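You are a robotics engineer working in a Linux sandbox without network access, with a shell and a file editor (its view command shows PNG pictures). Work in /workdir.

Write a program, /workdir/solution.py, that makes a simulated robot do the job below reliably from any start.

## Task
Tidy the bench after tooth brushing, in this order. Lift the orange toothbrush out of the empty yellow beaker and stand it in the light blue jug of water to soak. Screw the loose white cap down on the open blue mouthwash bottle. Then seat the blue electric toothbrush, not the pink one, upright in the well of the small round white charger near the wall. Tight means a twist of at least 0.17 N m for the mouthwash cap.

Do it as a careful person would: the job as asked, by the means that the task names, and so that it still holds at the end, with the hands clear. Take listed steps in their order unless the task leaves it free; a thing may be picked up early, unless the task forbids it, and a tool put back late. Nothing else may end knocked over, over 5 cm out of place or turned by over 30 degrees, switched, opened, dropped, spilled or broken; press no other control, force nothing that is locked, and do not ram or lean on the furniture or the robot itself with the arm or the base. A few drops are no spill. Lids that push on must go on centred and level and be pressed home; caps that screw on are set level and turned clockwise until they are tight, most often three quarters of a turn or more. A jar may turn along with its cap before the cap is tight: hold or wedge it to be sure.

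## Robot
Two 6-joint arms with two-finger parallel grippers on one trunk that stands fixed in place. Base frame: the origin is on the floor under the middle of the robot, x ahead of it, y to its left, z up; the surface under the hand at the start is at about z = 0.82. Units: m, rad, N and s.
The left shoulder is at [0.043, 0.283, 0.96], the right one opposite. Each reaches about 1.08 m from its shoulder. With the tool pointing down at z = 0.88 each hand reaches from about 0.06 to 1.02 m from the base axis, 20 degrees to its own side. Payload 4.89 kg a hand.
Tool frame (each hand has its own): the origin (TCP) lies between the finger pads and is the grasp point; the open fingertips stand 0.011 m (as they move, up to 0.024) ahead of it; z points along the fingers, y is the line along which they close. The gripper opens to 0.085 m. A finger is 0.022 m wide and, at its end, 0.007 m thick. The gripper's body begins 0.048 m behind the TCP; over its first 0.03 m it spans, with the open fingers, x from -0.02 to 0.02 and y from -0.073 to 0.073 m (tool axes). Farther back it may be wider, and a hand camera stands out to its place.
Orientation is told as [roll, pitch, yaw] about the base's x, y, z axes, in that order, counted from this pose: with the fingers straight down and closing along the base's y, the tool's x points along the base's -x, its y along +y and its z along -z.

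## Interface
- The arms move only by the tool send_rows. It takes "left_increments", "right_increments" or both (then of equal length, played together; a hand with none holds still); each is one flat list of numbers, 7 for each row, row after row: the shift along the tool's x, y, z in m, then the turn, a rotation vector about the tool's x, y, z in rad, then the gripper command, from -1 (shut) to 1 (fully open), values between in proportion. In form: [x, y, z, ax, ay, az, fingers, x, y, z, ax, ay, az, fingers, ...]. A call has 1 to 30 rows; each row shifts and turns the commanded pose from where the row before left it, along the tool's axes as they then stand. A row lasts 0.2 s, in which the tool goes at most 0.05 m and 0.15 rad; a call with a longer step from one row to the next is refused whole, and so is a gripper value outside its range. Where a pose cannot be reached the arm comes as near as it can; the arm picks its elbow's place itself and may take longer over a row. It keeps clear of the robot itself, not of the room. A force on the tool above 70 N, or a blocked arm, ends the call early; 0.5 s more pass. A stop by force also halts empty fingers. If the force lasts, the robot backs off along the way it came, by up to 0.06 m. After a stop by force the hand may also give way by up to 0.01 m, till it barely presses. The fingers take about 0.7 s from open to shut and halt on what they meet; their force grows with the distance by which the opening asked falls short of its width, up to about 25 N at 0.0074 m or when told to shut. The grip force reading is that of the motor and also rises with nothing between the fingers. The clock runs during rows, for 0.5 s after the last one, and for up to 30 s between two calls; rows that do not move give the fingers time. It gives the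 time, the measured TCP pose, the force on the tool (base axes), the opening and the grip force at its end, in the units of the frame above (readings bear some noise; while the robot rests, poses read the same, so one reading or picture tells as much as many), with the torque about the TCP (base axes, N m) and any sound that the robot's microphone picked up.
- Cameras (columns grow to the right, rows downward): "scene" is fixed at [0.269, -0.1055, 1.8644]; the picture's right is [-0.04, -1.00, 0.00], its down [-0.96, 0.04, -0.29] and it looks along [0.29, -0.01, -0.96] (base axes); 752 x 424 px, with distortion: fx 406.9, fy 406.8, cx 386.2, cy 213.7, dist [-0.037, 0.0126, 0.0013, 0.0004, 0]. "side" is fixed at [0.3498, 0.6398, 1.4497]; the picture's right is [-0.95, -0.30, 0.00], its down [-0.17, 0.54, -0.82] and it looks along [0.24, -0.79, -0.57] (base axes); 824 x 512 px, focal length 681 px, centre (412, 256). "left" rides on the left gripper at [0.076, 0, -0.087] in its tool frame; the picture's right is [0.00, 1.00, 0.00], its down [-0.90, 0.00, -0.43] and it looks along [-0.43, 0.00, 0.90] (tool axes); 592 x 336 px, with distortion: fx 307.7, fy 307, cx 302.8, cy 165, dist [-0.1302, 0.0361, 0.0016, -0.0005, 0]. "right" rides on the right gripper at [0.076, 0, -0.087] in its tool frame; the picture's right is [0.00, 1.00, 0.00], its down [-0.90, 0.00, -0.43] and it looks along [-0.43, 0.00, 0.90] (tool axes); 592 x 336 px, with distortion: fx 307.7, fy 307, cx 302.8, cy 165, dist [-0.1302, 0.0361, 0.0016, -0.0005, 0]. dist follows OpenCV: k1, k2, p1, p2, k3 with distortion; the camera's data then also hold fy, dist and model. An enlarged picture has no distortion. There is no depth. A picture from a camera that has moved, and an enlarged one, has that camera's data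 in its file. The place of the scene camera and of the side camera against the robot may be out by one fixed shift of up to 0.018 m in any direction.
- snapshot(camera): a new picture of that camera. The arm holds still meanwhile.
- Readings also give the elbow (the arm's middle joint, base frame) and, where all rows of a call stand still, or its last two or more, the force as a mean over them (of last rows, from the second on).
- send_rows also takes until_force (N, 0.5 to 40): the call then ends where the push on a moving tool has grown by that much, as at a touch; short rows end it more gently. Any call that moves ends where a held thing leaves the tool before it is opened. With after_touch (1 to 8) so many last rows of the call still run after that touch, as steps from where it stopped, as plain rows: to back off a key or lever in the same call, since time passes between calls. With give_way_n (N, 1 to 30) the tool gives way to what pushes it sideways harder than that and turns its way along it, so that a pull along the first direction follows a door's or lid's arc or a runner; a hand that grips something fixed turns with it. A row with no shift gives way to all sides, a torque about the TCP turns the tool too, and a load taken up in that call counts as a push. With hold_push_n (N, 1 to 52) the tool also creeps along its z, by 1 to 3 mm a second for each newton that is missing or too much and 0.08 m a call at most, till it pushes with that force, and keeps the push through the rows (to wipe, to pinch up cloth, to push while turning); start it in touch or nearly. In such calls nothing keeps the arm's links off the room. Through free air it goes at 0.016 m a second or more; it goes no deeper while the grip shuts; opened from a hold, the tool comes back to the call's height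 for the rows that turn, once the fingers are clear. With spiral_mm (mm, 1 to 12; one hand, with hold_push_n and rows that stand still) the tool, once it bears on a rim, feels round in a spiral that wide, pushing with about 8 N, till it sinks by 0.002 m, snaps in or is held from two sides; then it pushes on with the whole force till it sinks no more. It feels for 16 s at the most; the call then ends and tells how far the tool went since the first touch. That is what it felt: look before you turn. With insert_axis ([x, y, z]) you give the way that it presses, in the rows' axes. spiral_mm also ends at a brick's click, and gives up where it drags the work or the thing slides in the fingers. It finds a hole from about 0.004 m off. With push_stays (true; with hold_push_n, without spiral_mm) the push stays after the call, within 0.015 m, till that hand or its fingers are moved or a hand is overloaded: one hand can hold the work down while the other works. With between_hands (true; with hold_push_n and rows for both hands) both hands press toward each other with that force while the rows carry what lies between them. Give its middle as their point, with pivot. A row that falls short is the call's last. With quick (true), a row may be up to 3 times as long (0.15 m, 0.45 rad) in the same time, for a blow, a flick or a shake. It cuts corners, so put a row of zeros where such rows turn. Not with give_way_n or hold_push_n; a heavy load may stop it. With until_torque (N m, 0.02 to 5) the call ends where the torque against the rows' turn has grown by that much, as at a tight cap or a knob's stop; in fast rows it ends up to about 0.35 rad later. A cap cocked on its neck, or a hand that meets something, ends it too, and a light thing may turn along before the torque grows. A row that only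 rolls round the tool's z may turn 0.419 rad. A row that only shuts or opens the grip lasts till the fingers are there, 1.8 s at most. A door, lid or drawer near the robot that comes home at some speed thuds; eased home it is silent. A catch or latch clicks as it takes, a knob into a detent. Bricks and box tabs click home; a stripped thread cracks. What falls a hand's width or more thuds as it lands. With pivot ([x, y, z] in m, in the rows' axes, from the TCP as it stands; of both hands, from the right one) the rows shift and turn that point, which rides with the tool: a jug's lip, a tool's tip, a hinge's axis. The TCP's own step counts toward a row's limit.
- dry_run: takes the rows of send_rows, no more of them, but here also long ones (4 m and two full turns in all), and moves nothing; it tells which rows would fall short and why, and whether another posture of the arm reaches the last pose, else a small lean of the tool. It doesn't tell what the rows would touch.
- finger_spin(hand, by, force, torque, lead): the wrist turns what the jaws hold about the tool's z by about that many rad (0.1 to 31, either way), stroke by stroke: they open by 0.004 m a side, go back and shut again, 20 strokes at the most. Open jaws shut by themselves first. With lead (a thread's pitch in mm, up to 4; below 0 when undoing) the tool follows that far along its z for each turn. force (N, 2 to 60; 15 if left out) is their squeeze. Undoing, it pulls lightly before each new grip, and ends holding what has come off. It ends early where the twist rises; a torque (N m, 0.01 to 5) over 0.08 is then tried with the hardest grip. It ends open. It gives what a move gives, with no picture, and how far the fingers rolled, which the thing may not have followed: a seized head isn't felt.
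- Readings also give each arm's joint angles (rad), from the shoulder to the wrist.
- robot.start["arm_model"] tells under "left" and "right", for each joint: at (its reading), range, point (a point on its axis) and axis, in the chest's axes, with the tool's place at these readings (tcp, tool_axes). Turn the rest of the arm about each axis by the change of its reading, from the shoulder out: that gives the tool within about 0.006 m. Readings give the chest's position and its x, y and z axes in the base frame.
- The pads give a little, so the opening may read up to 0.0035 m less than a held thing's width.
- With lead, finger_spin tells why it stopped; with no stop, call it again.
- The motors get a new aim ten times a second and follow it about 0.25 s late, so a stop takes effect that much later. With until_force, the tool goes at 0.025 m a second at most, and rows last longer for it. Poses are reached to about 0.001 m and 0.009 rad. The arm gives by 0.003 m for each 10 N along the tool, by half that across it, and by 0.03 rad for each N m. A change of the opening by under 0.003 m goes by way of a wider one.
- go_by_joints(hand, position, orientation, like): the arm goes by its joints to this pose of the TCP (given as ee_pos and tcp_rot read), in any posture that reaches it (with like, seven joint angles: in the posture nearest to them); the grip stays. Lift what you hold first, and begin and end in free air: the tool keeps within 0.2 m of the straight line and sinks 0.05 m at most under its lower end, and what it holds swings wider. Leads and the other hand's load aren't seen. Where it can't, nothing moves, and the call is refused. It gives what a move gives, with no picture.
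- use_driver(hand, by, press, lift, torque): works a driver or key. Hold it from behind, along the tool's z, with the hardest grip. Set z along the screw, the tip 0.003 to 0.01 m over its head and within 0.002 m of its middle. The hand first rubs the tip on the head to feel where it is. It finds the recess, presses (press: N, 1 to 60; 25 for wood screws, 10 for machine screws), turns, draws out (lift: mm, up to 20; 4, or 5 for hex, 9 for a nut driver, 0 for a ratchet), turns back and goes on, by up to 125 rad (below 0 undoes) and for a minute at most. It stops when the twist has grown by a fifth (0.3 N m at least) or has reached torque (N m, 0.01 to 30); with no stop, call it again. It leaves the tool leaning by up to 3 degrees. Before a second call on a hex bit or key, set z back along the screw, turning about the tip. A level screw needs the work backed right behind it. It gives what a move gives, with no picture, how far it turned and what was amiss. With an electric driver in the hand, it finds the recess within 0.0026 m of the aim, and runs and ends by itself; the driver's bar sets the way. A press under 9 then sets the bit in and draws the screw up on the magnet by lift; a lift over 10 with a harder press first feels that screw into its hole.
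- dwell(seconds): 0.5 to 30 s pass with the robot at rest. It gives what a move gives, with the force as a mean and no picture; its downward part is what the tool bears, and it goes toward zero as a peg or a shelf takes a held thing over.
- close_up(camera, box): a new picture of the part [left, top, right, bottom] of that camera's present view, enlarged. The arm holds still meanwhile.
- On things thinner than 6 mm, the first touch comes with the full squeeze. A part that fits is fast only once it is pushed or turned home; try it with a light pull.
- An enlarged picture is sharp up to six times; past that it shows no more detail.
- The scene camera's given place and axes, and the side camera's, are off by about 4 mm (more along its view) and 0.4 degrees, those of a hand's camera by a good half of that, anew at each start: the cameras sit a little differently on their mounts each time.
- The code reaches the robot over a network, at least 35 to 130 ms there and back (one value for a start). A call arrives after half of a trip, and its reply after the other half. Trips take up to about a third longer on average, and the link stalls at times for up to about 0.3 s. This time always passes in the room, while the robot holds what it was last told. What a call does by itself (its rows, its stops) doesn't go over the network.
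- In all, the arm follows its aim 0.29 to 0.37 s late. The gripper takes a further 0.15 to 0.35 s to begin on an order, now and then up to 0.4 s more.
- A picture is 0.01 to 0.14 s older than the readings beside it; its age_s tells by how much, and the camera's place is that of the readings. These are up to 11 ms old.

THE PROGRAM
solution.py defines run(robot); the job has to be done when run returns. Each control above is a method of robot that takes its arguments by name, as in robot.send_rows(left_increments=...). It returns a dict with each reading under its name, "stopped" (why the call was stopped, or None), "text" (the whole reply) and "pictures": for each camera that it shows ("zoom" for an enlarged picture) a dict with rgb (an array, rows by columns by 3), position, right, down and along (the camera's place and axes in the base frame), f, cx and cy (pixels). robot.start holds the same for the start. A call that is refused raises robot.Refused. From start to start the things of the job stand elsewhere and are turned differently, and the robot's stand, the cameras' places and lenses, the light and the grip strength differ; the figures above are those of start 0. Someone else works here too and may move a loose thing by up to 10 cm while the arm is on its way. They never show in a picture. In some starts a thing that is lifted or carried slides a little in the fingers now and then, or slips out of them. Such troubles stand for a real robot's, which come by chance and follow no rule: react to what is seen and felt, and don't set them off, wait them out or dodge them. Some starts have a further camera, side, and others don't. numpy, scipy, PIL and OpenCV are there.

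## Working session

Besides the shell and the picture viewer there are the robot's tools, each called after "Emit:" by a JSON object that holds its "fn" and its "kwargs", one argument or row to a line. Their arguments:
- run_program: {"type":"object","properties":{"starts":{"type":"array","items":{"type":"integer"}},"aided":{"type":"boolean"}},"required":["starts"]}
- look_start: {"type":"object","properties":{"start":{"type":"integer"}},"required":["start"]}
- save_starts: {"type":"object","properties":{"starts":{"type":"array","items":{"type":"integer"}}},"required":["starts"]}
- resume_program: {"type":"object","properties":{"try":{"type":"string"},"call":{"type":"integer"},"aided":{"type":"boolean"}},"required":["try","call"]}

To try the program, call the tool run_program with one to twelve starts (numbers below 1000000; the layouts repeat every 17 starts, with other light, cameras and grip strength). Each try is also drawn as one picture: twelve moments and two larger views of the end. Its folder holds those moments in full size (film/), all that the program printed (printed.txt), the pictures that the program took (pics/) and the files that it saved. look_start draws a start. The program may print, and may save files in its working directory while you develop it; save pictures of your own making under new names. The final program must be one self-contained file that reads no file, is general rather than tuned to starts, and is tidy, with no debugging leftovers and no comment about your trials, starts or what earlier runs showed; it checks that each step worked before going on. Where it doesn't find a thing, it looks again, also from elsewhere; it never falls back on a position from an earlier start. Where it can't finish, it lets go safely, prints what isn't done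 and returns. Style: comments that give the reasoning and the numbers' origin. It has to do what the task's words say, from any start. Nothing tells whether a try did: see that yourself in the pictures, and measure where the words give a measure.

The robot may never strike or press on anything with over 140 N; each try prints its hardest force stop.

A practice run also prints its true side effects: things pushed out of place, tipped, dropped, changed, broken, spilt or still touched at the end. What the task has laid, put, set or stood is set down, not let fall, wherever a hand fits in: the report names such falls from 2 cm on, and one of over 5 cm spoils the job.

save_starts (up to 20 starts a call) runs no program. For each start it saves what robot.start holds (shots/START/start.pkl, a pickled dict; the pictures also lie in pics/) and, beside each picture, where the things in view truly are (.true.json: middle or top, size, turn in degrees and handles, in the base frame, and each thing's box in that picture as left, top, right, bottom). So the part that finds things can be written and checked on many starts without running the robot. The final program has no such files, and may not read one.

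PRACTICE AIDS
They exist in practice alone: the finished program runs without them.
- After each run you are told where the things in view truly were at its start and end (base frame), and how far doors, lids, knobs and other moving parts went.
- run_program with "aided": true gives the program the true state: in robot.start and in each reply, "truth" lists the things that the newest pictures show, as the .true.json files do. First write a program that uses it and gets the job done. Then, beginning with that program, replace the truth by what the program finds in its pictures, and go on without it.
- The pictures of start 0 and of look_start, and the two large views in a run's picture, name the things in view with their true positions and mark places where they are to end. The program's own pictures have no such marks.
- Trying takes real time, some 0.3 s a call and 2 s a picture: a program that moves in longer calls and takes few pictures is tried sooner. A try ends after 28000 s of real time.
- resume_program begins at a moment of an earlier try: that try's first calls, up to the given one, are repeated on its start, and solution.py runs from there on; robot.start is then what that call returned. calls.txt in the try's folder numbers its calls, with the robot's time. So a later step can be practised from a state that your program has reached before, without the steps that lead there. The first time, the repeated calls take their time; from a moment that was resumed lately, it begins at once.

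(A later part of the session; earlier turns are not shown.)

Emit:
{"fn": "run_program", "kwargs": {
  "starts": [18,20,22,25,43,28,29,31,32,33,40,41],
  "aided": true
}}

```text
start 18: the program ran to its end; ended at 1057 s after 862 calls; force stops 0; side effects: cab bottle5/cap tipped; picture: runs/017_start18/film.png
truly, at the start (base frame, m): toothbrush middle [0.45, -0.122, 0.918], turned -90.0 degrees; mouthwash bottle middle [0.337, 0.166, 0.874], turned -31.0 degrees; electric toothbrush middle [0.72, 0.15, 0.941], turned -90.0 degrees; toothbrush charger well top [0.841, 0.112, 0.834], turned -84.0 degrees; mouthwash cap middle [0.605, 0.17, 0.982], turned -90.0 degrees; nail polish cap middle [0.6, -0.1, 0.858], turned -90.0 degrees; hand soap pump middle [0.604, 0.05, 0.975], slid to -0.0 (shut 0.0, open 0.012); wax pot middle [0.64, -0.272, 0.864], turned -110.0 degrees; mouthwash bottle middle [0.605, 0.17, 0.904], turned -90.0 degrees; nail polish bottle middle [0.6, -0.1, 0.837], turned -90.0 degrees; beaker middle [0.45, -0.12, 0.865], turned -90.0 degrees; gel nail tip middle [0.69, -0.083, 0.849], turned -90.0 degrees; gel nail tip middle [0.69, -0.064, 0.849], turned -90.0 degrees; toothbrush key middle [0.703, 0.15, 0.92], slid to -0.0 (shut 0.0, open 0.003); wax warmer dial middle [0.768, -0.245, 0.857], turned to 0.0 degrees (shut 0.0, open 180.0); gel nail tip middle [0.69, -0.045, 0.849], turned -90.0 degrees
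truly, at the end (base frame, m): toothbrush middle [0.35, -0.482, 0.909], turned 4.0 degrees; mouthwash bottle middle [0.335, 0.167, 0.874], turned -32.0 degrees; electric toothbrush middle [0.841, 0.113, 0.955], turned -57.0 degrees; toothbrush charger well top [0.841, 0.112, 0.834], turned -84.0 degrees; water jug middle [0.355, -0.471, 0.895], turned 101.0 degrees; lipstick cap middle [0.59, -0.47, 0.871], turned -90.0 degrees; towel tongs middle [0.572, -0.655, 0.828], turned -90.0 degrees; folded glasses middle [0.6, 0.52, 0.841], turned -85.0 degrees; lipstick middle [0.59, -0.47, 0.853], turned -90.0 degrees
truly, parts that move: hand soap pump slides from 0 (shut) to 12 (open) mm: -0 at the start, -0 to -0 on the way, -0 at the end; toothbrush key slides from 0 (shut) to 3 (open) mm: -0 at the start, -0 to -0 on the way, -0 at the end; wax warmer dial turns from 0 (shut) to 180 (open) degrees: 0 at the start, 0 to 0 on the way, 0 at the end; nail lamp key slides from 0 (shut) to 3 (open) mm: -0 at the start, -0 to -0 on the way, -0 at the end; sun cream flip lid turns from 0 (shut) to 150 (open) degrees: -0 at the start, -0 to -0 on the way, -0 at the end; hand cream flip lid turns from 0 (shut) to 150 (open) degrees: -0 at the start, -0 to -0 on the way, -0 at the end; hand cream flip lid turns from 0 (shut) to 150 (open) degrees: -0 at the start, -0 to -0 on the way, -0 at the end; baby oil flip cap turns from 0 (shut) to 150 (open) degrees: -0 at the start, -0 to -0 on the way, -0 at the end
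DONE soak_brush 226.1 65
  SLID cap [  75.2 -147.9  142.7] t 294.0 w 0.0 ([0.488, 0.013, 0.829], -91.0, 180)
Trouble in screwing the cap down on the mouthwash bottle: the right arm did not arrive: stopped in row 11 (rig
  SLID cap [ -2.1  -0.1 147.4] t 303.0 w 0.0 ([0.488, 0.013, 0.829], -91.0, 180)
  SLID cap [-182.   147.4 -490.2] t 440.7 w 0.0432 ([0.488, 0.013, 0.829], -91.0, 180)
Trouble in screwing the cap down on the mouthwash bottle: the cap is not to be seen.
Trouble in screwing the cap down on the mouthwash bottle: the cap is not to be seen.
Trouble in screwing the cap down on the mouthwash bottle: the cap is not to be seen.
DONE dock_brush 1046.4 237
Not done: screwing the cap down on the mouthwash bottle.

start 20: the program ran to its end; ended at 456 s after 275 calls; force stops 0; side effects: none; picture: runs/017_start20/film.png
truly, at the start (base frame, m): toothbrush middle [0.4, -0.072, 0.918], turned -90.0 degrees; mouthwash bottle middle [0.254, 0.132, 0.874], turned 116.0 degrees; electric toothbrush middle [0.67, 0.2, 0.941], turned -90.0 degrees; toothbrush charger well top [0.87, 0.169, 0.834], turned -85.0 degrees; mouthwash cap middle [0.555, 0.22, 0.982], turned -90.0 degrees; toothbrush key middle [0.653, 0.2, 0.92], slid to -0.0 (shut 0.0, open 0.003); mouthwash bottle middle [0.555, 0.22, 0.904], turned -90.0 degrees; hand soap pump middle [0.554, 0.1, 0.975], slid to -0.0 (shut 0.0, open 0.012); toothbrush key middle [0.653, 0.135, 0.92], slid to -0.0 (shut 0.0, open 0.003); steamer nozzle middle [0.861, 0.305, 1.056], turned to -0.0 degrees (shut 0.0, open 45.0); wax pot middle [0.59, -0.222, 0.864], turned -110.0 degrees; makeup mirror head middle [0.828, -0.37, 1.03], turned to -0.0 degrees (shut 0.0, open 35.0); wax warmer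 dial middle [0.718, -0.195, 0.857], turned to 0.0 degrees (shut 0.0, open 180.0); electric toothbrush middle [0.67, 0.135, 0.941], turned -90.0 degrees; nail polish cap middle [0.55, -0.05, 0.858], turned -90.0 degrees; face cream lid middle [0.68, -0.37, 0.866], turned -90.0 degrees
truly, at the end (base frame, m): toothbrush middle [0.383, -0.381, 0.909], turned 11.0 degrees; mouthwash bottle middle [0.254, 0.132, 0.874], turned 116.0 degrees; electric toothbrush middle [0.87, 0.168, 0.955], turned -12.0 degrees; toothbrush charger well top [0.87, 0.169, 0.834], turned -85.0 degrees; water jug middle [0.375, -0.372, 0.895], turned 165.0 degrees; towel tongs middle [0.522, -0.605, 0.828], turned -90.0 degrees; folded glasses middle [0.55, 0.57, 0.841], turned -85.0 degrees; lipstick cap middle [0.54, -0.42, 0.871], turned -90.0 degrees; sprung arm of the tongs middle [0.548, -0.62, 0.828], turned to 12.0 degrees (shut 0.0, open 12.0); lipstick middle [0.54, -0.42, 0.853], turned -90.0 degrees
truly, parts that move: toothbrush key slides from 0 (shut) to 3 (open) mm: -0 at the start, -0 to -0 on the way, -0 at the end; hand soap pump slides from 0 (shut) to 12 (open) mm: -0 at the start, -0 to -0 on the way, -0 at the end; steamer nozzle turns from 0 (shut) to 45 (open) degrees: -0 at the start, -0 to -0 on the way, -0 at the end; makeup mirror head turns from 0 (shut) to 35 (open) degrees: -0 at the start, -0 to -0 on the way, -0 at the end; wax warmer dial turns from 0 (shut) to 180 (open) degrees: 0 at the start, 0 to 0 on the way, 0 at the end; nail lamp key slides from 0 (shut) to 3 (open) mm: -0 at the start, -0 to -0 on the way, -0 at the end; sprung arm of the tongs turns from 0 (shut) to 12 (open) degrees: 12 at the start, 12 to 12 on the way, 12 at the end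; sun cream flip lid turns from 0 (shut) to 150 (open) degrees: -0 at the start, -0 to -0 on the way, -0 at the end
DONE soak_brush 225.6 65
DONE cap_bottle 348.8 72
DONE dock_brush 444.3 81
The bench is tidy.

start 22: the program ran to its end; ended at 496 s after 282 calls; force stops 0; side effects: none; picture: runs/017_start22/film.png
truly, at the start (base frame, m): toothbrush middle [0.5, -0.072, 0.918], turned -90.0 degrees; mouthwash bottle middle [0.648, 0.367, 0.874], turned 0.0 degrees; electric toothbrush middle [0.77, 0.2, 0.941], turned -90.0 degrees; toothbrush charger well top [0.905, 0.176, 0.834], turned 143.0 degrees; mouthwash cap middle [0.655, 0.22, 0.982], turned -90.0 degrees; beaker middle [0.5, -0.07, 0.865], turned -90.0 degrees; folded glasses middle [0.65, 0.57, 0.841], turned -85.0 degrees; nail polish cap middle [0.65, -0.05, 0.858], turned -90.0 degrees; mouthwash bottle middle [0.655, 0.22, 0.904], turned -90.0 degrees; comb middle [0.765, 0.46, 0.822], turned -82.0 degrees; UV start key middle [0.842, 0.455, 0.865], slid to -0.0 (shut 0.0, open 0.003); wax pot middle [0.69, -0.222, 0.864], turned -110.0 degrees; hand soap pump middle [0.654, 0.1, 0.975], slid to -0.0 (shut 0.0, open 0.012); water jug middle [0.496, -0.413, 0.895], turned 170.0 degrees; nail polish bottle middle [0.65, -0.05, 0.837], turned -90.0 degrees; jade bangle middle [0.755, 0.59, 0.825], turned -90.0 degrees
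truly, at the end (base frame, m): toothbrush middle [0.518, -0.412, 0.908], turned -136.0 degrees; mouthwash bottle middle [0.647, 0.366, 0.874], turned -2.0 degrees; electric toothbrush middle [0.906, 0.178, 0.955], turned -31.0 degrees; toothbrush charger well top [0.905, 0.176, 0.834], turned 143.0 degrees; water jug middle [0.496, -0.413, 0.895], turned 170.0 degrees
truly, parts that move: UV start key slides from 0 (shut) to 3 (open) mm: -0 at the start, -0 to -0 on the way, -0 at the end; hand soap pump slides from 0 (shut) to 12 (open) mm: -0 at the start, -0 to -0 on the way, -0 at the end; wax warmer dial turns from 0 (shut) to 180 (open) degrees: 0 at the start, 0 to 0 on the way, 0 at the end; sun cream flip lid turns from 0 (shut) to 150 (open) degrees: -0 at the start, -0 to -0 on the way, -0 at the end; toothbrush key slides from 0 (shut) to 3 (open) mm: -0 at the start, -0 to -0 on the way, -0 at the end; hand cream flip lid turns from 0 (shut) to 150 (open) degrees: -0 at the start, -0 to -0 on the way, -0 at the end; nail lamp key slides from 0 (shut) to 3 (open) mm: -0 at the start, -0 to -0 on the way, -0 at the end; makeup mirror head turns from 0 (shut) to 35 (open) degrees: -0 at the start, -0 to -0 on the way, -0 at the end
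DONE soak_brush 224.3 59
DONE cap_bottle 405.9 81
DONE dock_brush 484.9 89
The bench is tidy.

start 25: the program ran to its end; ended at 606 s after 433 calls; force stops 0; side effects: none; picture: runs/017_start25/film.png
truly, at the start (base frame, m): toothbrush middle [0.45, -0.022, 0.918], turned -90.0 degrees; mouthwash bottle middle [0.358, 0.179, 0.874], turned 93.0 degrees; electric toothbrush middle [0.72, 0.25, 0.941], turned -90.0 degrees; toothbrush charger well top [0.85, 0.227, 0.834], turned 176.0 degrees; mouthwash cap middle [0.605, 0.27, 0.982], turned -90.0 degrees; toothbrush key middle [0.703, 0.25, 0.92], slid to -0.0 (shut 0.0, open 0.003); mouthwash bottle middle [0.605, 0.27, 0.904], turned -90.0 degrees; steamer nozzle middle [0.911, 0.355, 1.056], turned to -0.0 degrees (shut 0.0, open 45.0); hand soap pump middle [0.604, 0.15, 0.975], slid to -0.0 (shut 0.0, open 0.012); wax pot middle [0.64, -0.172, 0.864], turned -110.0 degrees; toothbrush key middle [0.703, 0.185, 0.92], slid to -0.0 (shut 0.0, open 0.003); nail polish cap middle [0.6, 0.0, 0.858], turned -90.0 degrees; beaker middle [0.45, -0.02, 0.865], turned -90.0 degrees; makeup sponge middle [0.605, -0.3, 0.834]; steamer switch middle [0.781, 0.36, 0.836], turned to -9.0 degrees (shut -9.0, open 9.0); lipstick cap middle [0.59, -0.37, 0.871], turned -90.0 degrees
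truly, at the end (base frame, m): toothbrush middle [0.424, -0.416, 0.909], turned -120.0 degrees; mouthwash bottle middle [0.359, 0.179, 0.874], turned 94.0 degrees; electric toothbrush middle [0.85, 0.229, 0.955], turned -35.0 degrees; toothbrush charger well top [0.85, 0.227, 0.834], turned 176.0 degrees; water jug middle [0.402, -0.414, 0.895], turned 157.0 degrees; towel tongs middle [0.572, -0.555, 0.828], turned -90.0 degrees; folded glasses middle [0.6, 0.62, 0.841], turned -85.0 degrees; sprung arm of the tongs middle [0.598, -0.57, 0.828], turned to 12.0 degrees (shut 0.0, open 12.0)
truly, parts that move: toothbrush key slides from 0 (shut) to 3 (open) mm: -0 at the start, -0 to -0 on the way, -0 at the end; steamer nozzle turns from 0 (shut) to 45 (open) degrees: -0 at the start, -0 to -0 on the way, -0 at the end; hand soap pump slides from 0 (shut) to 12 (open) mm: -0 at the start, -0 to -0 on the way, -0 at the end; steamer switch turns from -9 (shut) to 9 (open) degrees: -9 at the start, -9 to -9 on the way, -9 at the end; wax warmer dial turns from 0 (shut) to 180 (open) degrees: 0 at the start, 0 to 0 on the way, 0 at the end; sprung arm of the tongs turns from 0 (shut) to 12 (open) degrees: 12 at the start, 12 to 12 on the way, 12 at the end; sun cream flip lid turns from 0 (shut) to 150 (open) degrees: -0 at the start, -0 to -0 on the way, -0 at the end; hand cream flip lid turns from 0 (shut) to 150 (open) degrees: -0 at the start, -0 to -0 on the way, -0 at the end
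DONE soak_brush 214.4 59
DONE cap_bottle 344.2 69
Trouble in seating the electric toothbrush in its charger: the right arm did not arrive: it fell short.
DONE dock_brush 596.3 110
The bench is tidy.

start 43: the program ran to its end; ended at 444 s after 283 calls; force stops 0; side effects: none; picture: runs/017_start43/film.png
truly, at the start (base frame, m): toothbrush middle [0.5, -0.072, 0.918], turned -90.0 degrees; jug top [0.477, -0.501, 0.824], turned -43.0 degrees; mouthwash bottle middle [0.46, 0.249, 0.874], turned 67.0 degrees; electric toothbrush middle [0.77, 0.2, 0.941], turned -90.0 degrees; toothbrush charger well top [0.925, 0.175, 0.834], turned -90.0 degrees; mouthwash cap middle [0.655, 0.22, 0.982], turned -90.0 degrees; beaker middle [0.5, -0.07, 0.865], turned -90.0 degrees; mouthwash bottle middle [0.655, 0.22, 0.904], turned -90.0 degrees; nail polish cap middle [0.65, -0.05, 0.858], turned -90.0 degrees; hand soap pump middle [0.654, 0.1, 0.975], slid to -0.0 (shut 0.0, open 0.012); toothbrush key middle [0.753, 0.2, 0.92], slid to -0.0 (shut 0.0, open 0.003); wax pot middle [0.69, -0.222, 0.864], turned -110.0 degrees; nail polish bottle middle [0.65, -0.05, 0.837], turned -90.0 degrees; toothbrush key middle [0.753, 0.135, 0.92], slid to -0.0 (shut 0.0, open 0.003); makeup sponge middle [0.655, -0.35, 0.834]; hand soap bottle middle [0.665, 0.1, 0.886], turned -90.0 degrees
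truly, at the end (base frame, m): toothbrush middle [0.485, -0.499, 0.909], turned -141.0 degrees; mouthwash bottle middle [0.46, 0.249, 0.874], turned 67.0 degrees; electric toothbrush middle [0.927, 0.174, 0.955], turned -14.0 degrees; toothbrush charger well top [0.925, 0.175, 0.834], turned -90.0 degrees; water jug middle [0.489, -0.512, 0.895], turned -42.0 degrees
truly, parts that move: hand soap pump slides from 0 (shut) to 12 (open) mm: -0 at the start, -0 to -0 on the way, -0 at the end; toothbrush key slides from 0 (shut) to 3 (open) mm: -0 at the start, -0 to -0 on the way, -0 at the end; nail lamp key slides from 0 (shut) to 3 (open) mm: -0 at the start, -0 to -0 on the way, -0 at the end; makeup mirror head turns from 0 (shut) to 35 (open) degrees: -0 at the start, -0 to -0 on the way, -0 at the end; wax warmer dial turns from 0 (shut) to 180 (open) degrees: 0 at the start, 0 to 0 on the way, 0 at the end; straightener arm turns from -9 (shut) to 0 (open) degrees: -9 at the start, -9 to -9 on the way, -9 at the end; steamer nozzle turns from 0 (shut) to 45 (open) degrees: -0 at the start, -0 to -0 on the way, -0 at the end; UV start key slides from 0 (shut) to 3 (open) mm: -0 at the start, -0 to -0 on the way, -0 at the end
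DONE soak_brush 217.5 66
DONE cap_bottle 338.4 72
DONE dock_brush 433.3 81
The bench is tidy.

start 28: the program did not end by itself; ended at 153 s after 123 calls; force stops 0; side effects: none; picture: runs/017_start28/film.png
truly, at the start (base frame, m): toothbrush middle [0.45, -0.072, 0.918], turned -90.0 degrees; mouthwash bottle middle [0.602, 0.3, 0.874], turned -122.0 degrees; electric toothbrush middle [0.72, 0.2, 0.941], turned -90.0 degrees; toothbrush charger well top [0.875, 0.175, 0.834], turned -90.0 degrees; mouthwash cap middle [0.605, 0.22, 0.982], turned -90.0 degrees; nail polish cap middle [0.6, -0.05, 0.858], turned -90.0 degrees; beaker middle [0.45, -0.07, 0.865], turned -90.0 degrees; hand soap pump middle [0.604, 0.1, 0.975], slid to -0.0 (shut 0.0, open 0.012); water jug middle [0.437, -0.281, 0.895], turned 177.0 degrees; nail polish bottle middle [0.6, -0.05, 0.837], turned -90.0 degrees; wax pot middle [0.64, -0.222, 0.864], turned -110.0 degrees; mouthwash bottle middle [0.605, 0.22, 0.904], turned -90.0 degrees; gel nail tip middle [0.69, -0.033, 0.849], turned -90.0 degrees; toothbrush key middle [0.703, 0.2, 0.92], slid to -0.0 (shut 0.0, open 0.003); gel nail tip middle [0.69, -0.014, 0.849], turned -90.0 degrees; gel nail tip middle [0.69, 0.005, 0.849], turned -90.0 degrees
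truly, at the end (base frame, m): toothbrush middle [0.45, -0.072, 0.918], turned -90.0 degrees; mouthwash bottle middle [0.602, 0.3, 0.874], turned -122.0 degrees; electric toothbrush middle [0.72, 0.2, 0.941], turned -90.0 degrees; toothbrush charger well top [0.875, 0.175, 0.834], turned -90.0 degrees; hand soap pump middle [0.604, 0.1, 0.975], slid to -0.0 (shut 0.0, open 0.012); nail polish cap middle [0.6, -0.05, 0.858], turned -90.0 degrees; hand soap bottle middle [0.615, 0.1, 0.886], turned -90.0 degrees; beaker middle [0.45, -0.07, 0.865], turned -90.0 degrees; mouthwash cap middle [0.605, 0.22, 0.982], turned -90.0 degrees; nail polish bottle middle [0.6, -0.05, 0.837], turned -90.0 degrees; toothbrush key middle [0.703, 0.135, 0.92], slid to -0.0 (shut 0.0, open 0.003); gel nail tip middle [0.69, -0.014, 0.849], turned -90.0 degrees; gel nail tip middle [0.69, 0.005, 0.849], turned -90.0 degrees; gel nail tip middle [0.69, -0.033, 0.849], turned -90.0 degrees; gel nail tip middle [0.69, 0.024, 0.849], turned -90.0 degrees; gel nail tip middle [0.69, 0.043, 0.849], turned -90.0 degrees
truly, parts that move: hand soap pump slides from 0 (shut) to 12 (open) mm: -0 at the start, -0 to -0 on the way, -0 at the end; toothbrush key slides from 0 (shut) to 3 (open) mm: -0 at the start, -0 to -0 on the way, -0 at the end; wax warmer dial turns from 0 (shut) to 180 (open) degrees: 0 at the start, 0 to 0 on the way, 0 at the end; sprung arm of the tongs turns from 0 (shut) to 12 (open) degrees: 12 at the start, 12 to 12 on the way, 12 at the end; sun cream flip lid turns from 0 (shut) to 150 (open) degrees: -0 at the start, -0 to -0 on the way, -0 at the end; nail lamp key slides from 0 (shut) to 3 (open) mm: -0 at the start, -0 to -0 on the way, -0 at the end; makeup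 mirror head turns from 0 (shut) to 35 (open) degrees: -0 at the start, -0 to -0 on the way, -0 at the end; straightener arm turns from -9 (shut) to 0 (open) degrees: -9 at the start, -9 to -9 on the way, -9 at the end

start 29: the program ran to its end; ended at 509 s after 316 calls; force stops 0; side effects: none; picture: runs/017_start29/film.png
truly, at the start (base frame, m): toothbrush middle [0.45, -0.022, 0.918], turned -90.0 degrees; mouthwash bottle middle [0.382, 0.408, 0.874], turned 112.0 degrees; electric toothbrush middle [0.72, 0.25, 0.941], turned -90.0 degrees; toothbrush charger well top [0.85, 0.223, 0.834], turned -98.0 degrees; mouthwash cap middle [0.605, 0.27, 0.982], turned -90.0 degrees; mouthwash bottle middle [0.605, 0.27, 0.904], turned -90.0 degrees; toothbrush key middle [0.703, 0.25, 0.92], slid to -0.0 (shut 0.0, open 0.003); water jug middle [0.491, -0.21, 0.895], turned -74.0 degrees; beaker middle [0.45, -0.02, 0.865], turned -90.0 degrees; steamer nozzle middle [0.911, 0.355, 1.056], turned to -0.0 degrees (shut 0.0, open 45.0); hand soap pump middle [0.604, 0.15, 0.975], slid to -0.0 (shut 0.0, open 0.012); UV start key middle [0.792, 0.505, 0.865], slid to -0.0 (shut 0.0, open 0.003); comb middle [0.715, 0.51, 0.822], turned -82.0 degrees; toothbrush key middle [0.703, 0.185, 0.92], slid to -0.0 (shut 0.0, open 0.003); nail polish cap middle [0.6, 0.0, 0.858], turned -90.0 degrees; folded glasses middle [0.6, 0.62, 0.841], turned -85.0 degrees
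truly, at the end (base frame, m): toothbrush middle [0.495, -0.192, 0.909], turned -132.0 degrees; mouthwash bottle middle [0.381, 0.408, 0.874], turned 112.0 degrees; electric toothbrush middle [0.851, 0.221, 0.955], turned -37.0 degrees; toothbrush charger well top [0.85, 0.223, 0.834], turned -98.0 degrees; mouthwash cap middle [0.381, 0.408, 0.923], turned 54.0 degrees; folded glasses middle [0.6, 0.62, 0.841], turned -85.0 degrees; towel tongs middle [0.572, -0.555, 0.828], turned -90.0 degrees; sprung arm of the tongs middle [0.599, -0.57, 0.828], turned to 12.0 degrees (shut 0.0, open 12.0)
truly, parts that move: toothbrush key slides from 0 (shut) to 3 (open) mm: -0 at the start, -0 to -0 on the way, -0 at the end; steamer nozzle turns from 0 (shut) to 45 (open) degrees: -0 at the start, -0 to -0 on the way, -0 at the end; hand soap pump slides from 0 (shut) to 12 (open) mm: -0 at the start, -0 to -0 on the way, -0 at the end; UV start key slides from 0 (shut) to 3 (open) mm: -0 at the start, -0 to -0 on the way, -0 at the end; sprung arm of the tongs turns from 0 (shut) to 12 (open) degrees: 12 at the start, 12 to 12 on the way, 12 at the end; sun cream flip lid turns from 0 (shut) to 150 (open) degrees: -0 at the start, -0 to -0 on the way, -0 at the end; baby oil flip cap turns from 0 (shut) to 150 (open) degrees: -0 at the start, -0 to -0 on the way, -0 at the end; hand cream flip lid turns from 0 (shut) to 150 (open) degrees: -0 at the start, -0 to -0 on the way, -0 at the end
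DONE soak_brush 226.4 69
DONE cap_bottle 418.6 85
DONE dock_brush 498.2 92
The bench is tidy.

start 31: the program ran to its end; ended at 521 s after 313 calls; force stops 0; side effects: none; picture: runs/017_start31/film.png
truly, at the start (base frame, m): toothbrush middle [0.5, -0.072, 0.918], turned -90.0 degrees; mouthwash bottle middle [0.363, 0.284, 0.874], turned -146.0 degrees; electric toothbrush middle [0.77, 0.2, 0.941], turned -90.0 degrees; toothbrush charger well top [0.925, 0.175, 0.834], turned -90.0 degrees; mouthwash cap middle [0.655, 0.22, 0.982], turned -90.0 degrees; mouthwash bottle middle [0.655, 0.22, 0.904], turned -90.0 degrees; hand soap pump middle [0.654, 0.1, 0.975], slid to -0.0 (shut 0.0, open 0.012); beaker middle [0.5, -0.07, 0.865], turned -90.0 degrees; toothbrush key middle [0.753, 0.2, 0.92], slid to -0.0 (shut 0.0, open 0.003); water jug middle [0.443, -0.28, 0.895], turned 14.0 degrees; nail polish cap middle [0.65, -0.05, 0.858], turned -90.0 degrees; toothbrush key middle [0.753, 0.135, 0.92], slid to -0.0 (shut 0.0, open 0.003); hand soap bottle middle [0.665, 0.1, 0.886], turned -90.0 degrees; nail polish bottle middle [0.65, -0.05, 0.837], turned -90.0 degrees; wax pot middle [0.69, -0.222, 0.864], turned -110.0 degrees; electric toothbrush middle [0.77, 0.135, 0.941], turned -90.0 degrees
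truly, at the end (base frame, m): toothbrush middle [0.432, -0.278, 0.908], turned -148.0 degrees; mouthwash bottle middle [0.361, 0.283, 0.874], turned -145.0 degrees; electric toothbrush middle [0.923, 0.175, 0.955], turned -23.0 degrees; toothbrush charger well top [0.925, 0.175, 0.834], turned -90.0 degrees; mouthwash cap middle [0.361, 0.283, 0.923], turned 9.0 degrees
truly, parts that move: hand soap pump slides from 0 (shut) to 12 (open) mm: -0 at the start, -0 to -0 on the way, -0 at the end; toothbrush key slides from 0 (shut) to 3 (open) mm: -0 at the start, -0 to -0 on the way, -0 at the end; nail lamp key slides from 0 (shut) to 3 (open) mm: -0 at the start, -0 to -0 on the way, -0 at the end; makeup mirror head turns from 0 (shut) to 35 (open) degrees: -0 at the start, -0 to -0 on the way, -0 at the end; wax warmer dial turns from 0 (shut) to 180 (open) degrees: 0 at the start, 0 to 0 on the way, 0 at the end; straightener arm turns from -9 (shut) to 0 (open) degrees: -9 at the start, -9 to -9 on the way, -9 at the end; sprung arm of the tongs turns from 0 (shut) to 12 (open) degrees: 12 at the start, 12 to 12 on the way, 12 at the end; steamer nozzle turns from 0 (shut) to 45 (open) degrees: -0 at the start, -0 to -0 on the way, -0 at the end
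DONE soak_brush 217.5 65
DONE cap_bottle 418.4 75
DONE dock_brush 509.8 82
Could not park: the right arm did not arrive: it fell short.
The bench is tidy.

start 32: the program did not end by itself; ended at 144 s after 123 calls; force stops 0; side effects: none; picture: runs/017_start32/film.png
truly, at the start (base frame, m): toothbrush middle [0.5, -0.072, 0.918], turned -90.0 degrees; mouthwash bottle middle [0.531, 0.423, 0.874], turned 110.0 degrees; electric toothbrush middle [0.77, 0.2, 0.941], turned -90.0 degrees; toothbrush charger well top [0.909, 0.179, 0.834], turned 124.0 degrees; mouthwash cap middle [0.655, 0.22, 0.982], turned -90.0 degrees; mouthwash bottle middle [0.655, 0.22, 0.904], turned -90.0 degrees; hand soap pump middle [0.654, 0.1, 0.975], slid to -0.0 (shut 0.0, open 0.012); beaker middle [0.5, -0.07, 0.865], turned -90.0 degrees; toothbrush key middle [0.753, 0.2, 0.92], slid to -0.0 (shut 0.0, open 0.003); nail polish cap middle [0.65, -0.05, 0.858], turned -90.0 degrees; toothbrush key middle [0.753, 0.135, 0.92], slid to -0.0 (shut 0.0, open 0.003); nail polish bottle middle [0.65, -0.05, 0.837], turned -90.0 degrees; wax pot middle [0.69, -0.222, 0.864], turned -110.0 degrees; hand soap bottle middle [0.665, 0.1, 0.886], turned -90.0 degrees; electric toothbrush middle [0.77, 0.135, 0.941], turned -90.0 degrees; gel nail tip middle [0.74, -0.033, 0.849], turned -90.0 degrees
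truly, at the end (base frame, m): toothbrush middle [0.5, -0.072, 0.918], turned -90.0 degrees; jug top [0.45, -0.452, 0.824], turned -19.0 degrees; mouthwash bottle middle [0.531, 0.423, 0.874], turned 110.0 degrees; electric toothbrush middle [0.77, 0.2, 0.941], turned -90.0 degrees; toothbrush charger well top [0.909, 0.179, 0.834], turned 124.0 degrees; hand soap pump middle [0.654, 0.1, 0.975], slid to -0.0 (shut 0.0, open 0.012); nail polish cap middle [0.65, -0.05, 0.858], turned -90.0 degrees; beaker middle [0.5, -0.07, 0.865], turned -90.0 degrees; nail polish bottle middle [0.65, -0.05, 0.837], turned -90.0 degrees; hand soap bottle middle [0.665, 0.1, 0.886], turned -90.0 degrees; gel nail tip middle [0.74, -0.033, 0.849], turned -90.0 degrees; gel nail tip middle [0.74, -0.014, 0.849], turned -90.0 degrees; gel nail tip middle [0.74, 0.005, 0.849], turned -90.0 degrees; gel nail tip middle [0.74, 0.024, 0.849], turned -90.0 degrees; gel nail tip middle [0.74, 0.043, 0.849], turned -90.0 degrees; mouthwash cap middle [0.655, 0.22, 0.982], turned -90.0 degrees
truly, parts that move: hand soap pump slides from 0 (shut) to 12 (open) mm: -0 at the start, -0 to -0 on the way, -0 at the end; toothbrush key slides from 0 (shut) to 3 (open) mm: -0 at the start, -0 to -0 on the way, -0 at the end; baby oil flip cap turns from 0 (shut) to 150 (open) degrees: -0 at the start, -0 to -0 on the way, -0 at the end; nail lamp key slides from 0 (shut) to 3 (open) mm: -0 at the start, -0 to -0 on the way, -0 at the end; makeup mirror head turns from 0 (shut) to 35 (open) degrees: -0 at the start, -0 to -0 on the way, -0 at the end; wax warmer dial turns from 0 (shut) to 180 (open) degrees: 0 at the start, 0 to 0 on the way, 0 at the end; straightener arm turns from -9 (shut)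 to 0 (open) degrees: -9 at the start, -9 to -9 on the way, -9 at the end; steamer nozzle turns from 0 (shut) to 45 (open) degrees: -0 at the start, -0 to -0 on the way, -0 at the end

start 33: the program did not end by itself; ended at 88 s after 102 calls; force stops 0; side effects: none; picture: runs/017_start33/film.png
truly, at the start (base frame, m): toothbrush middle [0.5, -0.122, 0.918], turned -90.0 degrees; mouthwash bottle middle [0.603, 0.287, 0.874], turned 1.0 degrees; electric toothbrush middle [0.77, 0.15, 0.941], turned -90.0 degrees; toothbrush charger well top [0.866, 0.126, 0.834], turned -171.0 degrees; mouthwash cap middle [0.655, 0.17, 0.982], turned -90.0 degrees; hand soap pump middle [0.654, 0.05, 0.975], slid to -0.0 (shut 0.0, open 0.012); mouthwash bottle middle [0.655, 0.17, 0.904], turned -90.0 degrees; wax pot middle [0.69, -0.272, 0.864], turned -110.0 degrees; nail polish cap middle [0.65, -0.1, 0.858], turned -90.0 degrees; water jug middle [0.466, -0.394, 0.895], turned -56.0 degrees; beaker middle [0.5, -0.12, 0.865], turned -90.0 degrees; nail polish bottle middle [0.65, -0.1, 0.837], turned -90.0 degrees; makeup sponge middle [0.655, -0.4, 0.834]; toothbrush key middle [0.753, 0.15, 0.92], slid to -0.0 (shut 0.0, open 0.003); lipstick cap middle [0.64, -0.47, 0.871], turned -90.0 degrees; wax warmer dial middle [0.818, -0.245, 0.857], turned to 0.0 degrees (shut 0.0, open 180.0)
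truly, at the end (base frame, m): toothbrush middle [0.5, -0.122, 0.918], turned -90.0 degrees; mouthwash bottle middle [0.603, 0.287, 0.874], turned 1.0 degrees; electric toothbrush middle [0.77, 0.15, 0.941], turned -90.0 degrees; toothbrush charger well top [0.866, 0.126, 0.834], turned -171.0 degrees; mouthwash cap middle [0.655, 0.17, 0.982], turned -90.0 degrees; hand soap pump middle [0.654, 0.05, 0.975], slid to -0.0 (shut 0.0, open 0.012); mouthwash bottle middle [0.655, 0.17, 0.904], turned -90.0 degrees; toothbrush key middle [0.753, 0.15, 0.92], slid to -0.0 (shut 0.0, open 0.003); mouthwash cap middle [0.47, 0.03, 0.829], turned -90.0 degrees; hand soap bottle middle [0.665, 0.05, 0.886], turned -90.0 degrees; water jug middle [0.466, -0.394, 0.895], turned -56.0 degrees; toothbrush key middle [0.753, 0.085, 0.92], slid to -0.0 (shut 0.0, open 0.003); electric toothbrush middle [0.77, 0.085, 0.941], turned -90.0 degrees
truly, parts that move: hand soap pump slides from 0 (shut) to 12 (open) mm: -0 at the start, -0 to -0 on the way, -0 at the end; toothbrush key slides from 0 (shut) to 3 (open) mm: -0 at the start, -0 to -0 on the way, -0 at the end; wax warmer dial turns from 0 (shut) to 180 (open) degrees: 0 at the start, 0 to 0 on the way, 0 at the end; nail lamp key slides from 0 (shut) to 3 (open) mm: -0 at the start, -0 to -0 on the way, -0 at the end; makeup mirror head turns from 0 (shut) to 35 (open) degrees: -0 at the start, -0 to -0 on the way, -0 at the end; straightener arm turns from -9 (shut) to 0 (open) degrees: -9 at the start, -9 to -9 on the way, -9 at the end; steamer nozzle turns from 0 (shut) to 45 (open) degrees: -0 at the start, -0 to -0 on the way, -0 at the end; steamer switch turns from -9 (shut) to 9 (open) degrees: -9 at the start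, -9 to -9 on the way, -9 at the end

start 40: the program ran to its end; ended at 888 s after 767 calls; force stops 0; side effects: none; picture: runs/017_start40/film.png
truly, at the start (base frame, m): toothbrush middle [0.45, -0.072, 0.918], turned -90.0 degrees; jug top [0.444, -0.49, 0.824], turned 30.0 degrees; mouthwash bottle middle [0.461, 0.37, 0.874], turned 112.0 degrees; electric toothbrush middle [0.72, 0.2, 0.941], turned -90.0 degrees; toothbrush charger well top [0.976, 0.135, 0.837], turned 34.0 degrees; mouthwash cap middle [0.605, 0.22, 0.982], turned -90.0 degrees; toothbrush key middle [0.703, 0.2, 0.92], slid to -0.0 (shut 0.0, open 0.003); mouthwash bottle middle [0.605, 0.22, 0.904], turned -90.0 degrees; steamer nozzle middle [0.911, 0.305, 1.056], turned to -0.0 degrees (shut 0.0, open 45.0); nail polish cap middle [0.6, -0.05, 0.858], turned -90.0 degrees; hand soap pump middle [0.604, 0.1, 0.975], slid to -0.0 (shut 0.0, open 0.012); toothbrush key middle [0.703, 0.135, 0.92], slid to -0.0 (shut 0.0, open 0.003); beaker middle [0.45, -0.07, 0.865], turned -90.0 degrees; UV start key middle [0.792, 0.455, 0.865], slid to -0.0 (shut 0.0, open 0.003); steamer switch middle [0.781, 0.31, 0.836], turned to -9.0 degrees (shut -9.0, open 9.0); comb middle [0.715, 0.46, 0.822], turned -82.0 degrees
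truly, at the end (base frame, m): toothbrush middle [0.451, -0.487, 0.909], turned -146.0 degrees; mouthwash bottle middle [0.46, 0.373, 0.874], turned 106.0 degrees; electric toothbrush middle [0.972, 0.12, 0.959], turned 55.0 degrees; toothbrush charger well top [0.977, 0.133, 0.838], turned 32.0 degrees; water jug middle [0.458, -0.482, 0.895], turned 30.0 degrees; mouthwash cap middle [0.46, 0.373, 0.923], turned 9.0 degrees; towel tongs middle [0.572, -0.605, 0.828], turned -90.0 degrees; folded glasses middle [0.6, 0.57, 0.841], turned -85.0 degrees; lipstick cap middle [0.59, -0.42, 0.871], turned -90.0 degrees; sprung arm of the tongs middle [0.599, -0.62, 0.828], turned to 12.0 degrees (shut 0.0, open 12.0)
truly, parts that move: toothbrush key slides from 0 (shut) to 3 (open) mm: -0 at the start, -0 to -0 on the way, -0 at the end; steamer nozzle turns from 0 (shut) to 45 (open) degrees: -0 at the start, -0 to -0 on the way, -0 at the end; hand soap pump slides from 0 (shut) to 12 (open) mm: -0 at the start, -0 to -0 on the way, -0 at the end; UV start key slides from 0 (shut) to 3 (open) mm: -0 at the start, -0 to -0 on the way, -0 at the end; steamer switch turns from -9 (shut) to 9 (open) degrees: -9 at the start, -9 to -9 on the way, -9 at the end; sprung arm of the tongs turns from 0 (shut) to 12 (open) degrees: 12 at the start, 12 to 12 on the way, 12 at the end; sun cream flip lid turns from 0 (shut) to 150 (open) degrees: -0 at the start, -0 to -0 on the way, -0 at the end; hand cream flip lid turns from 0 (shut) to 150 (open) degrees: -0 at the start, -0 to -0 on the way, -0 at the end
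DONE soak_brush 224.5 65
  SLID bottle [4.6 0.5 0.5] t 268.3 w 0.0438 ([0.459, 0.323, 0.874], 106.0, 0)
DONE cap_bottle 376.3 72
Trouble in seating the electric toothbrush in its charger: the electric toothbrush does not stand upright in t
Trouble in seating the electric toothbrush in its charger: the charger is not to be seen.
Trouble in seating the electric toothbrush in its charger: the charger is not to be seen.
Trouble in seating the electric toothbrush in its charger: the charger is not to be seen.
Not done: seating the electric toothbrush in its charger.

start 41: the program ran to its end; ended at 469 s after 295 calls; force stops 0; side effects: none; picture: runs/017_start41/film.png
truly, at the start (base frame, m): toothbrush middle [0.5, -0.072, 0.918], turned -90.0 degrees; mouthwash bottle middle [0.574, 0.277, 0.874], turned 30.0 degrees; electric toothbrush middle [0.77, 0.2, 0.941], turned -90.0 degrees; toothbrush charger well top [1.026, 0.136, 0.834], turned 101.0 degrees; mouthwash cap middle [0.655, 0.22, 0.982], turned -90.0 degrees; wax pot middle [0.69, -0.222, 0.864], turned -110.0 degrees; nail polish cap middle [0.65, -0.05, 0.858], turned -90.0 degrees; beaker middle [0.5, -0.07, 0.865], turned -90.0 degrees; hand soap pump middle [0.654, 0.1, 0.975], slid to -0.0 (shut 0.0, open 0.012); nail polish bottle middle [0.65, -0.05, 0.837], turned -90.0 degrees; makeup sponge middle [0.655, -0.35, 0.834]; lipstick cap middle [0.64, -0.42, 0.871], turned -90.0 degrees; mouthwash bottle middle [0.655, 0.22, 0.904], turned -90.0 degrees; wax warmer dial middle [0.818, -0.195, 0.857], turned to 0.0 degrees (shut 0.0, open 180.0); gel nail tip middle [0.74, -0.033, 0.849], turned -90.0 degrees; lipstick middle [0.64, -0.42, 0.853], turned -90.0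 degrees
truly, at the end (base frame, m): toothbrush middle [0.485, -0.453, 0.909], turned -150.0 degrees; mouthwash bottle middle [0.573, 0.277, 0.874], turned 30.0 degrees; electric toothbrush middle [1.026, 0.136, 0.955], turned -9.0 degrees; toothbrush charger well top [1.026, 0.136, 0.834], turned 101.0 degrees; water jug middle [0.467, -0.452, 0.895], turned 149.0 degrees
truly, parts that move: hand soap pump slides from 0 (shut) to 12 (open) mm: -0 at the start, -0 to -0 on the way, -0 at the end; wax warmer dial turns from 0 (shut) to 180 (open) degrees: 0 at the start, 0 to 0 on the way, 0 at the end; toothbrush key slides from 0 (shut) to 3 (open) mm: -0 at the start, -0 to -0 on the way, -0 at the end; sun cream flip lid turns from 0 (shut) to 150 (open) degrees: -0 at the start, -0 to -0 on the way, -0 at the end; hand cream flip lid turns from 0 (shut) to 150 (open) degrees: -0 at the start, -0 to -0 on the way, -0 at the end; baby oil flip cap turns from 0 (shut) to 150 (open) degrees: -0 at the start, -0 to -0 on the way, -0 at the end; nail lamp key slides from 0 (shut) to 3 (open) mm: -0 at the start, -0 to -0 on the way, -0 at the end; makeup mirror head turns from 0 (shut) to 35 (open) degrees: -0 at the start, -0 to -0 on the way, -0 at the end
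DONE soak_brush 218.0 65
DONE cap_bottle 375.1 72
DONE dock_brush 457.5 79
The bench is tidy.
```

```bash
cd /workdir; for s in 28 32 33; do echo == $s; ls -la runs/017_start$s | head -12; tail -5 runs/017_start$s/dbg.txt | cut -c1-200; tail -12 runs/017_start$s/printed.txt | cut -c1-200; tail -2 runs/017_start$s/calls.txt; done; free -g; nproc
```

```text
== 28
total 1804
drwxr-xr-x  4 agent agent    4096 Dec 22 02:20 .
drwxr-xr-x 58 agent agent    4096 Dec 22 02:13 ..
-rw-r--r--  1 agent agent    2366 Jan  1  1970 calls.txt
-rw-r--r--  1 agent agent    4697 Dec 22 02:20 dbg.txt
drwxr-xr-x  2 agent agent    4096 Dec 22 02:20 film
-rw-r--r--  1 agent agent 1721971 Jan  1  1970 film.png
drwxr-xr-x  2 agent agent    4096 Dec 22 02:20 pics
-rw-r--r--  1 agent agent       0 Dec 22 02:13 printed.txt
-rw-r--r--  1 agent agent   91855 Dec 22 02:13 solution.py
     mid_plane [0.5  0.5  0.86 1.  ]
     mid_plane [0.   3.   0.74 1.  ]
     mid_plane [-0.5 -0.5  0.8  1. ]
     fit_rod rank 2 of 3 miss 1.0
  rod orange toothbrush [ 0.449  -0.1634  0.9136  0.4502 -0.0724  0.9122  0.4514  0.0186  0.9108] ([0.45, -0.072, 0.918], -90.0, 0)
122 153.1 s send_rows
123 153.2 s snapshot
== 32
total 1696
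drwxr-xr-x  4 agent agent    4096 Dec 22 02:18 .
drwxr-xr-x 58 agent agent    4096 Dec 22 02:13 ..
-rw-r--r--  1 agent agent    2366 Jan  1  1970 calls.txt
-rw-r--r--  1 agent agent    4732 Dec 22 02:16 dbg.txt
drwxr-xr-x  2 agent agent    4096 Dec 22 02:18 film
-rw-r--r--  1 agent agent 1610862 Jan  1  1970 film.png
drwxr-xr-x  2 agent agent    4096 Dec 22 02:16 pics
-rw-r--r--  1 agent agent       0 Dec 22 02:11 printed.txt
-rw-r--r--  1 agent agent   91855 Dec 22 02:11 solution.py
     mid_plane [0.   1.   0.87 1.  ]
     mid_plane [-0.5  -0.5   0.74  1.  ]
     mid_plane [-1.   -1.    0.83  1.  ]
     fit_rod rank 2 of 3 miss 0.2
  rod orange toothbrush [ 0.5003 -0.1637  0.9131  0.5003 -0.0727  0.9141  0.5004  0.0183  0.9152] ([0.5, -0.072, 0.918], -90.0, 0)
122 143.9 s send_rows
123 144.0 s snapshot
== 33
total 1712
drwxr-xr-x  4 agent agent    4096 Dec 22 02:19 .
drwxr-xr-x 58 agent agent    4096 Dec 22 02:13 ..
-rw-r--r--  1 agent agent    1924 Jan  1  1970 calls.txt
-rw-r--r--  1 agent agent    3459 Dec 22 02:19 dbg.txt
drwxr-xr-x  2 agent agent    4096 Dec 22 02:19 film
-rw-r--r--  1 agent agent 1633532 Jan  1  1970 film.png
drwxr-xr-x  2 agent agent    4096 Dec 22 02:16 pics
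-rw-r--r--  1 agent agent       0 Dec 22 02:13 printed.txt
-rw-r--r--  1 agent agent   91855 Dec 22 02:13 solution.py
  survey charger [([0.865, 0.126, 0.86], 0.92), ([1.057, -0.438, 0.86], 0.64), ([1.059, -0.401, 0.86], 0.6)] ([0.866, 0.126, 0.834], -171.0, None)
   rod orange toothbrush 508 [[0.4958, -0.0351, 0.9225], [0.503, -0.1697, 0.9028]] len 0.136 std [0.0343 0.0172 0.0026] skew 0.054
  survey orange toothbrush [([0.499, -0.102, 0.913], None)] ([0.5, -0.122, 0.918], -90.0, 0)
   rod electric toothbrush 1317 [[0.7668, 0.1498, 0.9801], [0.7703, 0.1495, 0.8199]] len 0.16 std [0.042  0.0084 0.0059] skew 0.002
  survey electric toothbrush [([0.769, 0.15, 0.9], None)] ([0.77, 0.15, 0.941], -90.0, 0)
101 87.4 s send_rows
102 87.5 s snapshot
               total        used        free      shared  buff/cache   available
Mem:               3           0           3           0           0           3
Swap:              0           0           0
2
```

```bash
cd /workdir && grep -B7 -A3 "fell short" runs/017_start25/dbg.txt | grep -v -E "mid_plane|fit_rod" | cut -c1-200; echo; grep -B6 -A3 "fell short" runs/017_start31/dbg.txt | grep -v -E "mid_plane|fit_rod"| cut -c1-200; echo; grep -c balks runs/017*/dbg.txt; sed -n '/DONE cap_bottle/,/Trouble/p' runs/017_start40/dbg.txt | grep -v -E "mid_plane|fit_rod" | cut -c1-200
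```

```text
    grip 0.008 [-98.  42.] 0.032 stand 0.041
    grip 0.013 [-98.  42.] 0.036 stand 0.039
   left travel to [0.726 0.3   1.004] [-98.  48.] gaps [0.04, 0.023] t 374.6
  stays electric toothbrush [0.0005 0.0003] [-0.     0.     0.002] ([0.72, 0.25, 0.941], -90.0, 0)
   left travel to [0.847 0.232 1.076] [-42.  48.] gaps [0.023, 0.04] t 389.0
   right travel to [0.769 0.085 1.078] [60. 18.] gaps [0.04] t 393.2
Trouble in seating the electric toothbrush in its charger: the right arm did not arrive: it fell short.
   left travel to [0.721 0.255 1.024] [-98.  48.] gaps [0.04, 0.024] t 399.1
   stopped: stopped in row 26 (left hand): the force on the tool changed by as much as was asked; the commanded pose now lies on the row's line, as far along as t
   left travel to [0.35 0.6  1.2 ] [0. 0.] gaps [0.04] t 423.6

  held electric toothbrush foot moved [-1.0481 -1.6322  2.9829] turned -0.1 mid [0.9231 0.1751 0.9581] ([0.923, 0.175, 0.955], -23.0, 0)
  seated 1.9 0.2 ([0.923, 0.175, 0.955], -23.0, 0)
DONE dock_brush 509.8 82
   left travel to [0.35 0.6  1.2 ] [0. 0.] gaps [0.021, 0.034, 0.04] t 509.8
   right travel to [ 0.35 -0.6   1.2 ] [0. 0.] gaps [0.04] t 515.9
Could not park: the right arm did not arrive: it fell short.
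The bench is tidy.

runs/017_start18/dbg.txt:0
runs/017_start20/dbg.txt:0
runs/017_start22/dbg.txt:0
runs/017_start25/dbg.txt:0
runs/017_start28/dbg.txt:0
runs/017_start29/dbg.txt:0
runs/017_start31/dbg.txt:0
runs/017_start32/dbg.txt:0
runs/017_start33/dbg.txt:0
runs/017_start40/dbg.txt:0
runs/017_start41/dbg.txt:0
runs/017_start43/dbg.txt:0
DONE cap_bottle 376.3 72
   left travel to [0.818 0.176 1.161] [-15.   9.] gaps [0.04, 0.04, 0.035] t 376.3
     fit charger [0.9792 0.1329 0.0176] on 78 of 90
   left travel to [0.791 0.321 1.077] [-45.  30.] gaps [0.035] t 382.8
     fit charger [0.9818 0.1286 0.017 ] on 33 of 90
  disc charger left [0.9763 0.1338 0.8649] miss 0.26 ([0.976, 0.135, 0.837], 34.0, None)
   left travel to [0.719 0.323 1.04 ] [-90.  30.] gaps [0.04] t 385.2
   left travel to [0.622 0.104 1.106] [45. 18.] gaps [0.038] t 387.9
   left travel to [0.545 0.301 1.035] [-30.  42.] gaps [0.04] t 393.0
   rod electric toothbrush 3254 [[0.7188, 0.2012, 0.82], [0.7197, 0.2011, 0.973]] len 0.153 std [0.0428 0.0072 0.0066] skew 0.01
  rod electric toothbrush [0.719  0.2013 0.82   0.7194 0.201  0.9415 0.7198 0.2007 1.063 ] ([0.72, 0.2, 0.941], -90.0, 0)
  seated 265.8 0.2 ([0.72, 0.2, 0.941], -90.0, 0)
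    grip 0.008 [-112.   48.] 0.023 stand 0.007
    grip 0.013 [-112.   48.] 0.027 stand 0.011
    grip 0.008 [-105.   58.] 0.021 stand 0.008
    grip 0.013 [-105.   58.] 0.025 stand 0.011
    grip 0.008 [-112.   42.] 0.023 stand 0.016
    grip 0.013 [-112.   42.] 0.027 stand 0.016
   left travel to [0.737 0.243 1.009] [-112.   42.] gaps [0.039, 0.02] t 396.5
  stays electric toothbrush [0.0012 0.0005] [0. 0. 0.] ([0.72, 0.2, 0.941], -90.0, 0)
   left travel to [0.971 0.132 1.08 ] [30. 42.] gaps [0.013, 0.04, 0.04, 0.008] t 412.0
   right travel to [ 0.915 -0.096  0.994] [75. 42.] gaps [0.04, 0.026] t 423.1
     fit charger [1.0079 0.1554 0.0153] on 17 of 81
     fit charger [1.0028 0.0273 0.0154] on 15 of 77
  stays charger None [0.9763 0.1338 0.8649] ([0.976, 0.135, 0.837], 34.0, None)
   right travel to [0.827 0.048 0.968] [30. 42.] gaps [0.026] t 429.0
     fit charger [0.9652 0.1399 0.0147] on 17 of 39
     fit charger [0.9677 0.2476 0.0156] on 22 of 48
     fit charger [0.9424 0.1599 0.0194] on 27 of 44
  stays charger None [0.9763 0.1338 0.8649] ([0.976, 0.135, 0.837], 34.0, None)
   right travel to [0.903 0.006 1.002] [60. 30.] gaps [0.029, 0.031] t 432.2
     fit charger [1.0075 0.177  0.0155] on 21 of 87
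     fit charger [1.0117 0.0194 0.0163] on 20 of 74
  stays charger None [0.9763 0.1338 0.8649] ([0.976, 0.135, 0.837], 34.0, None)
   right travel to [ 0.867 -0.055  1.133] [60. 42.] gaps [0.032] t 436.0
  held electric toothbrush foot moved [ 0.2491  2.3405 -1.0092] turned 0.1 mid [0.9774 0.1374 1.0542] ([0.977, 0.136, 1.055], 53.0, 0)
   right travel to [ 0.35 -0.6   1.2 ] [0. 0.] gaps [0.034, 0.04] t 439.0
   stopped: stopped in row 2 (left hand): the force on the tool changed by as much as was asked; the commanded pose now lies on the row's line, as far along as th
  short by -0.0016914213602206019 [ 0.9 -0.4  0.1] 0.0266
   right travel to [ 0.867 -0.056  1.037] [60. 42.] gaps [0.04] t 460.4
  held electric toothbrush foot moved [-1.7332 -7.03   58.6714] turned -5.0 mid [0.9699 0.1151 1.0167] ([0.972, 0.12, 0.959], 55.0, 6)
  seated 3.9 6.1 ([0.972, 0.12, 0.959], 55.0, 6)
Trouble in seating the electric toothbrush in its charger: the electric toothbrush does not stand upright in the well.
```

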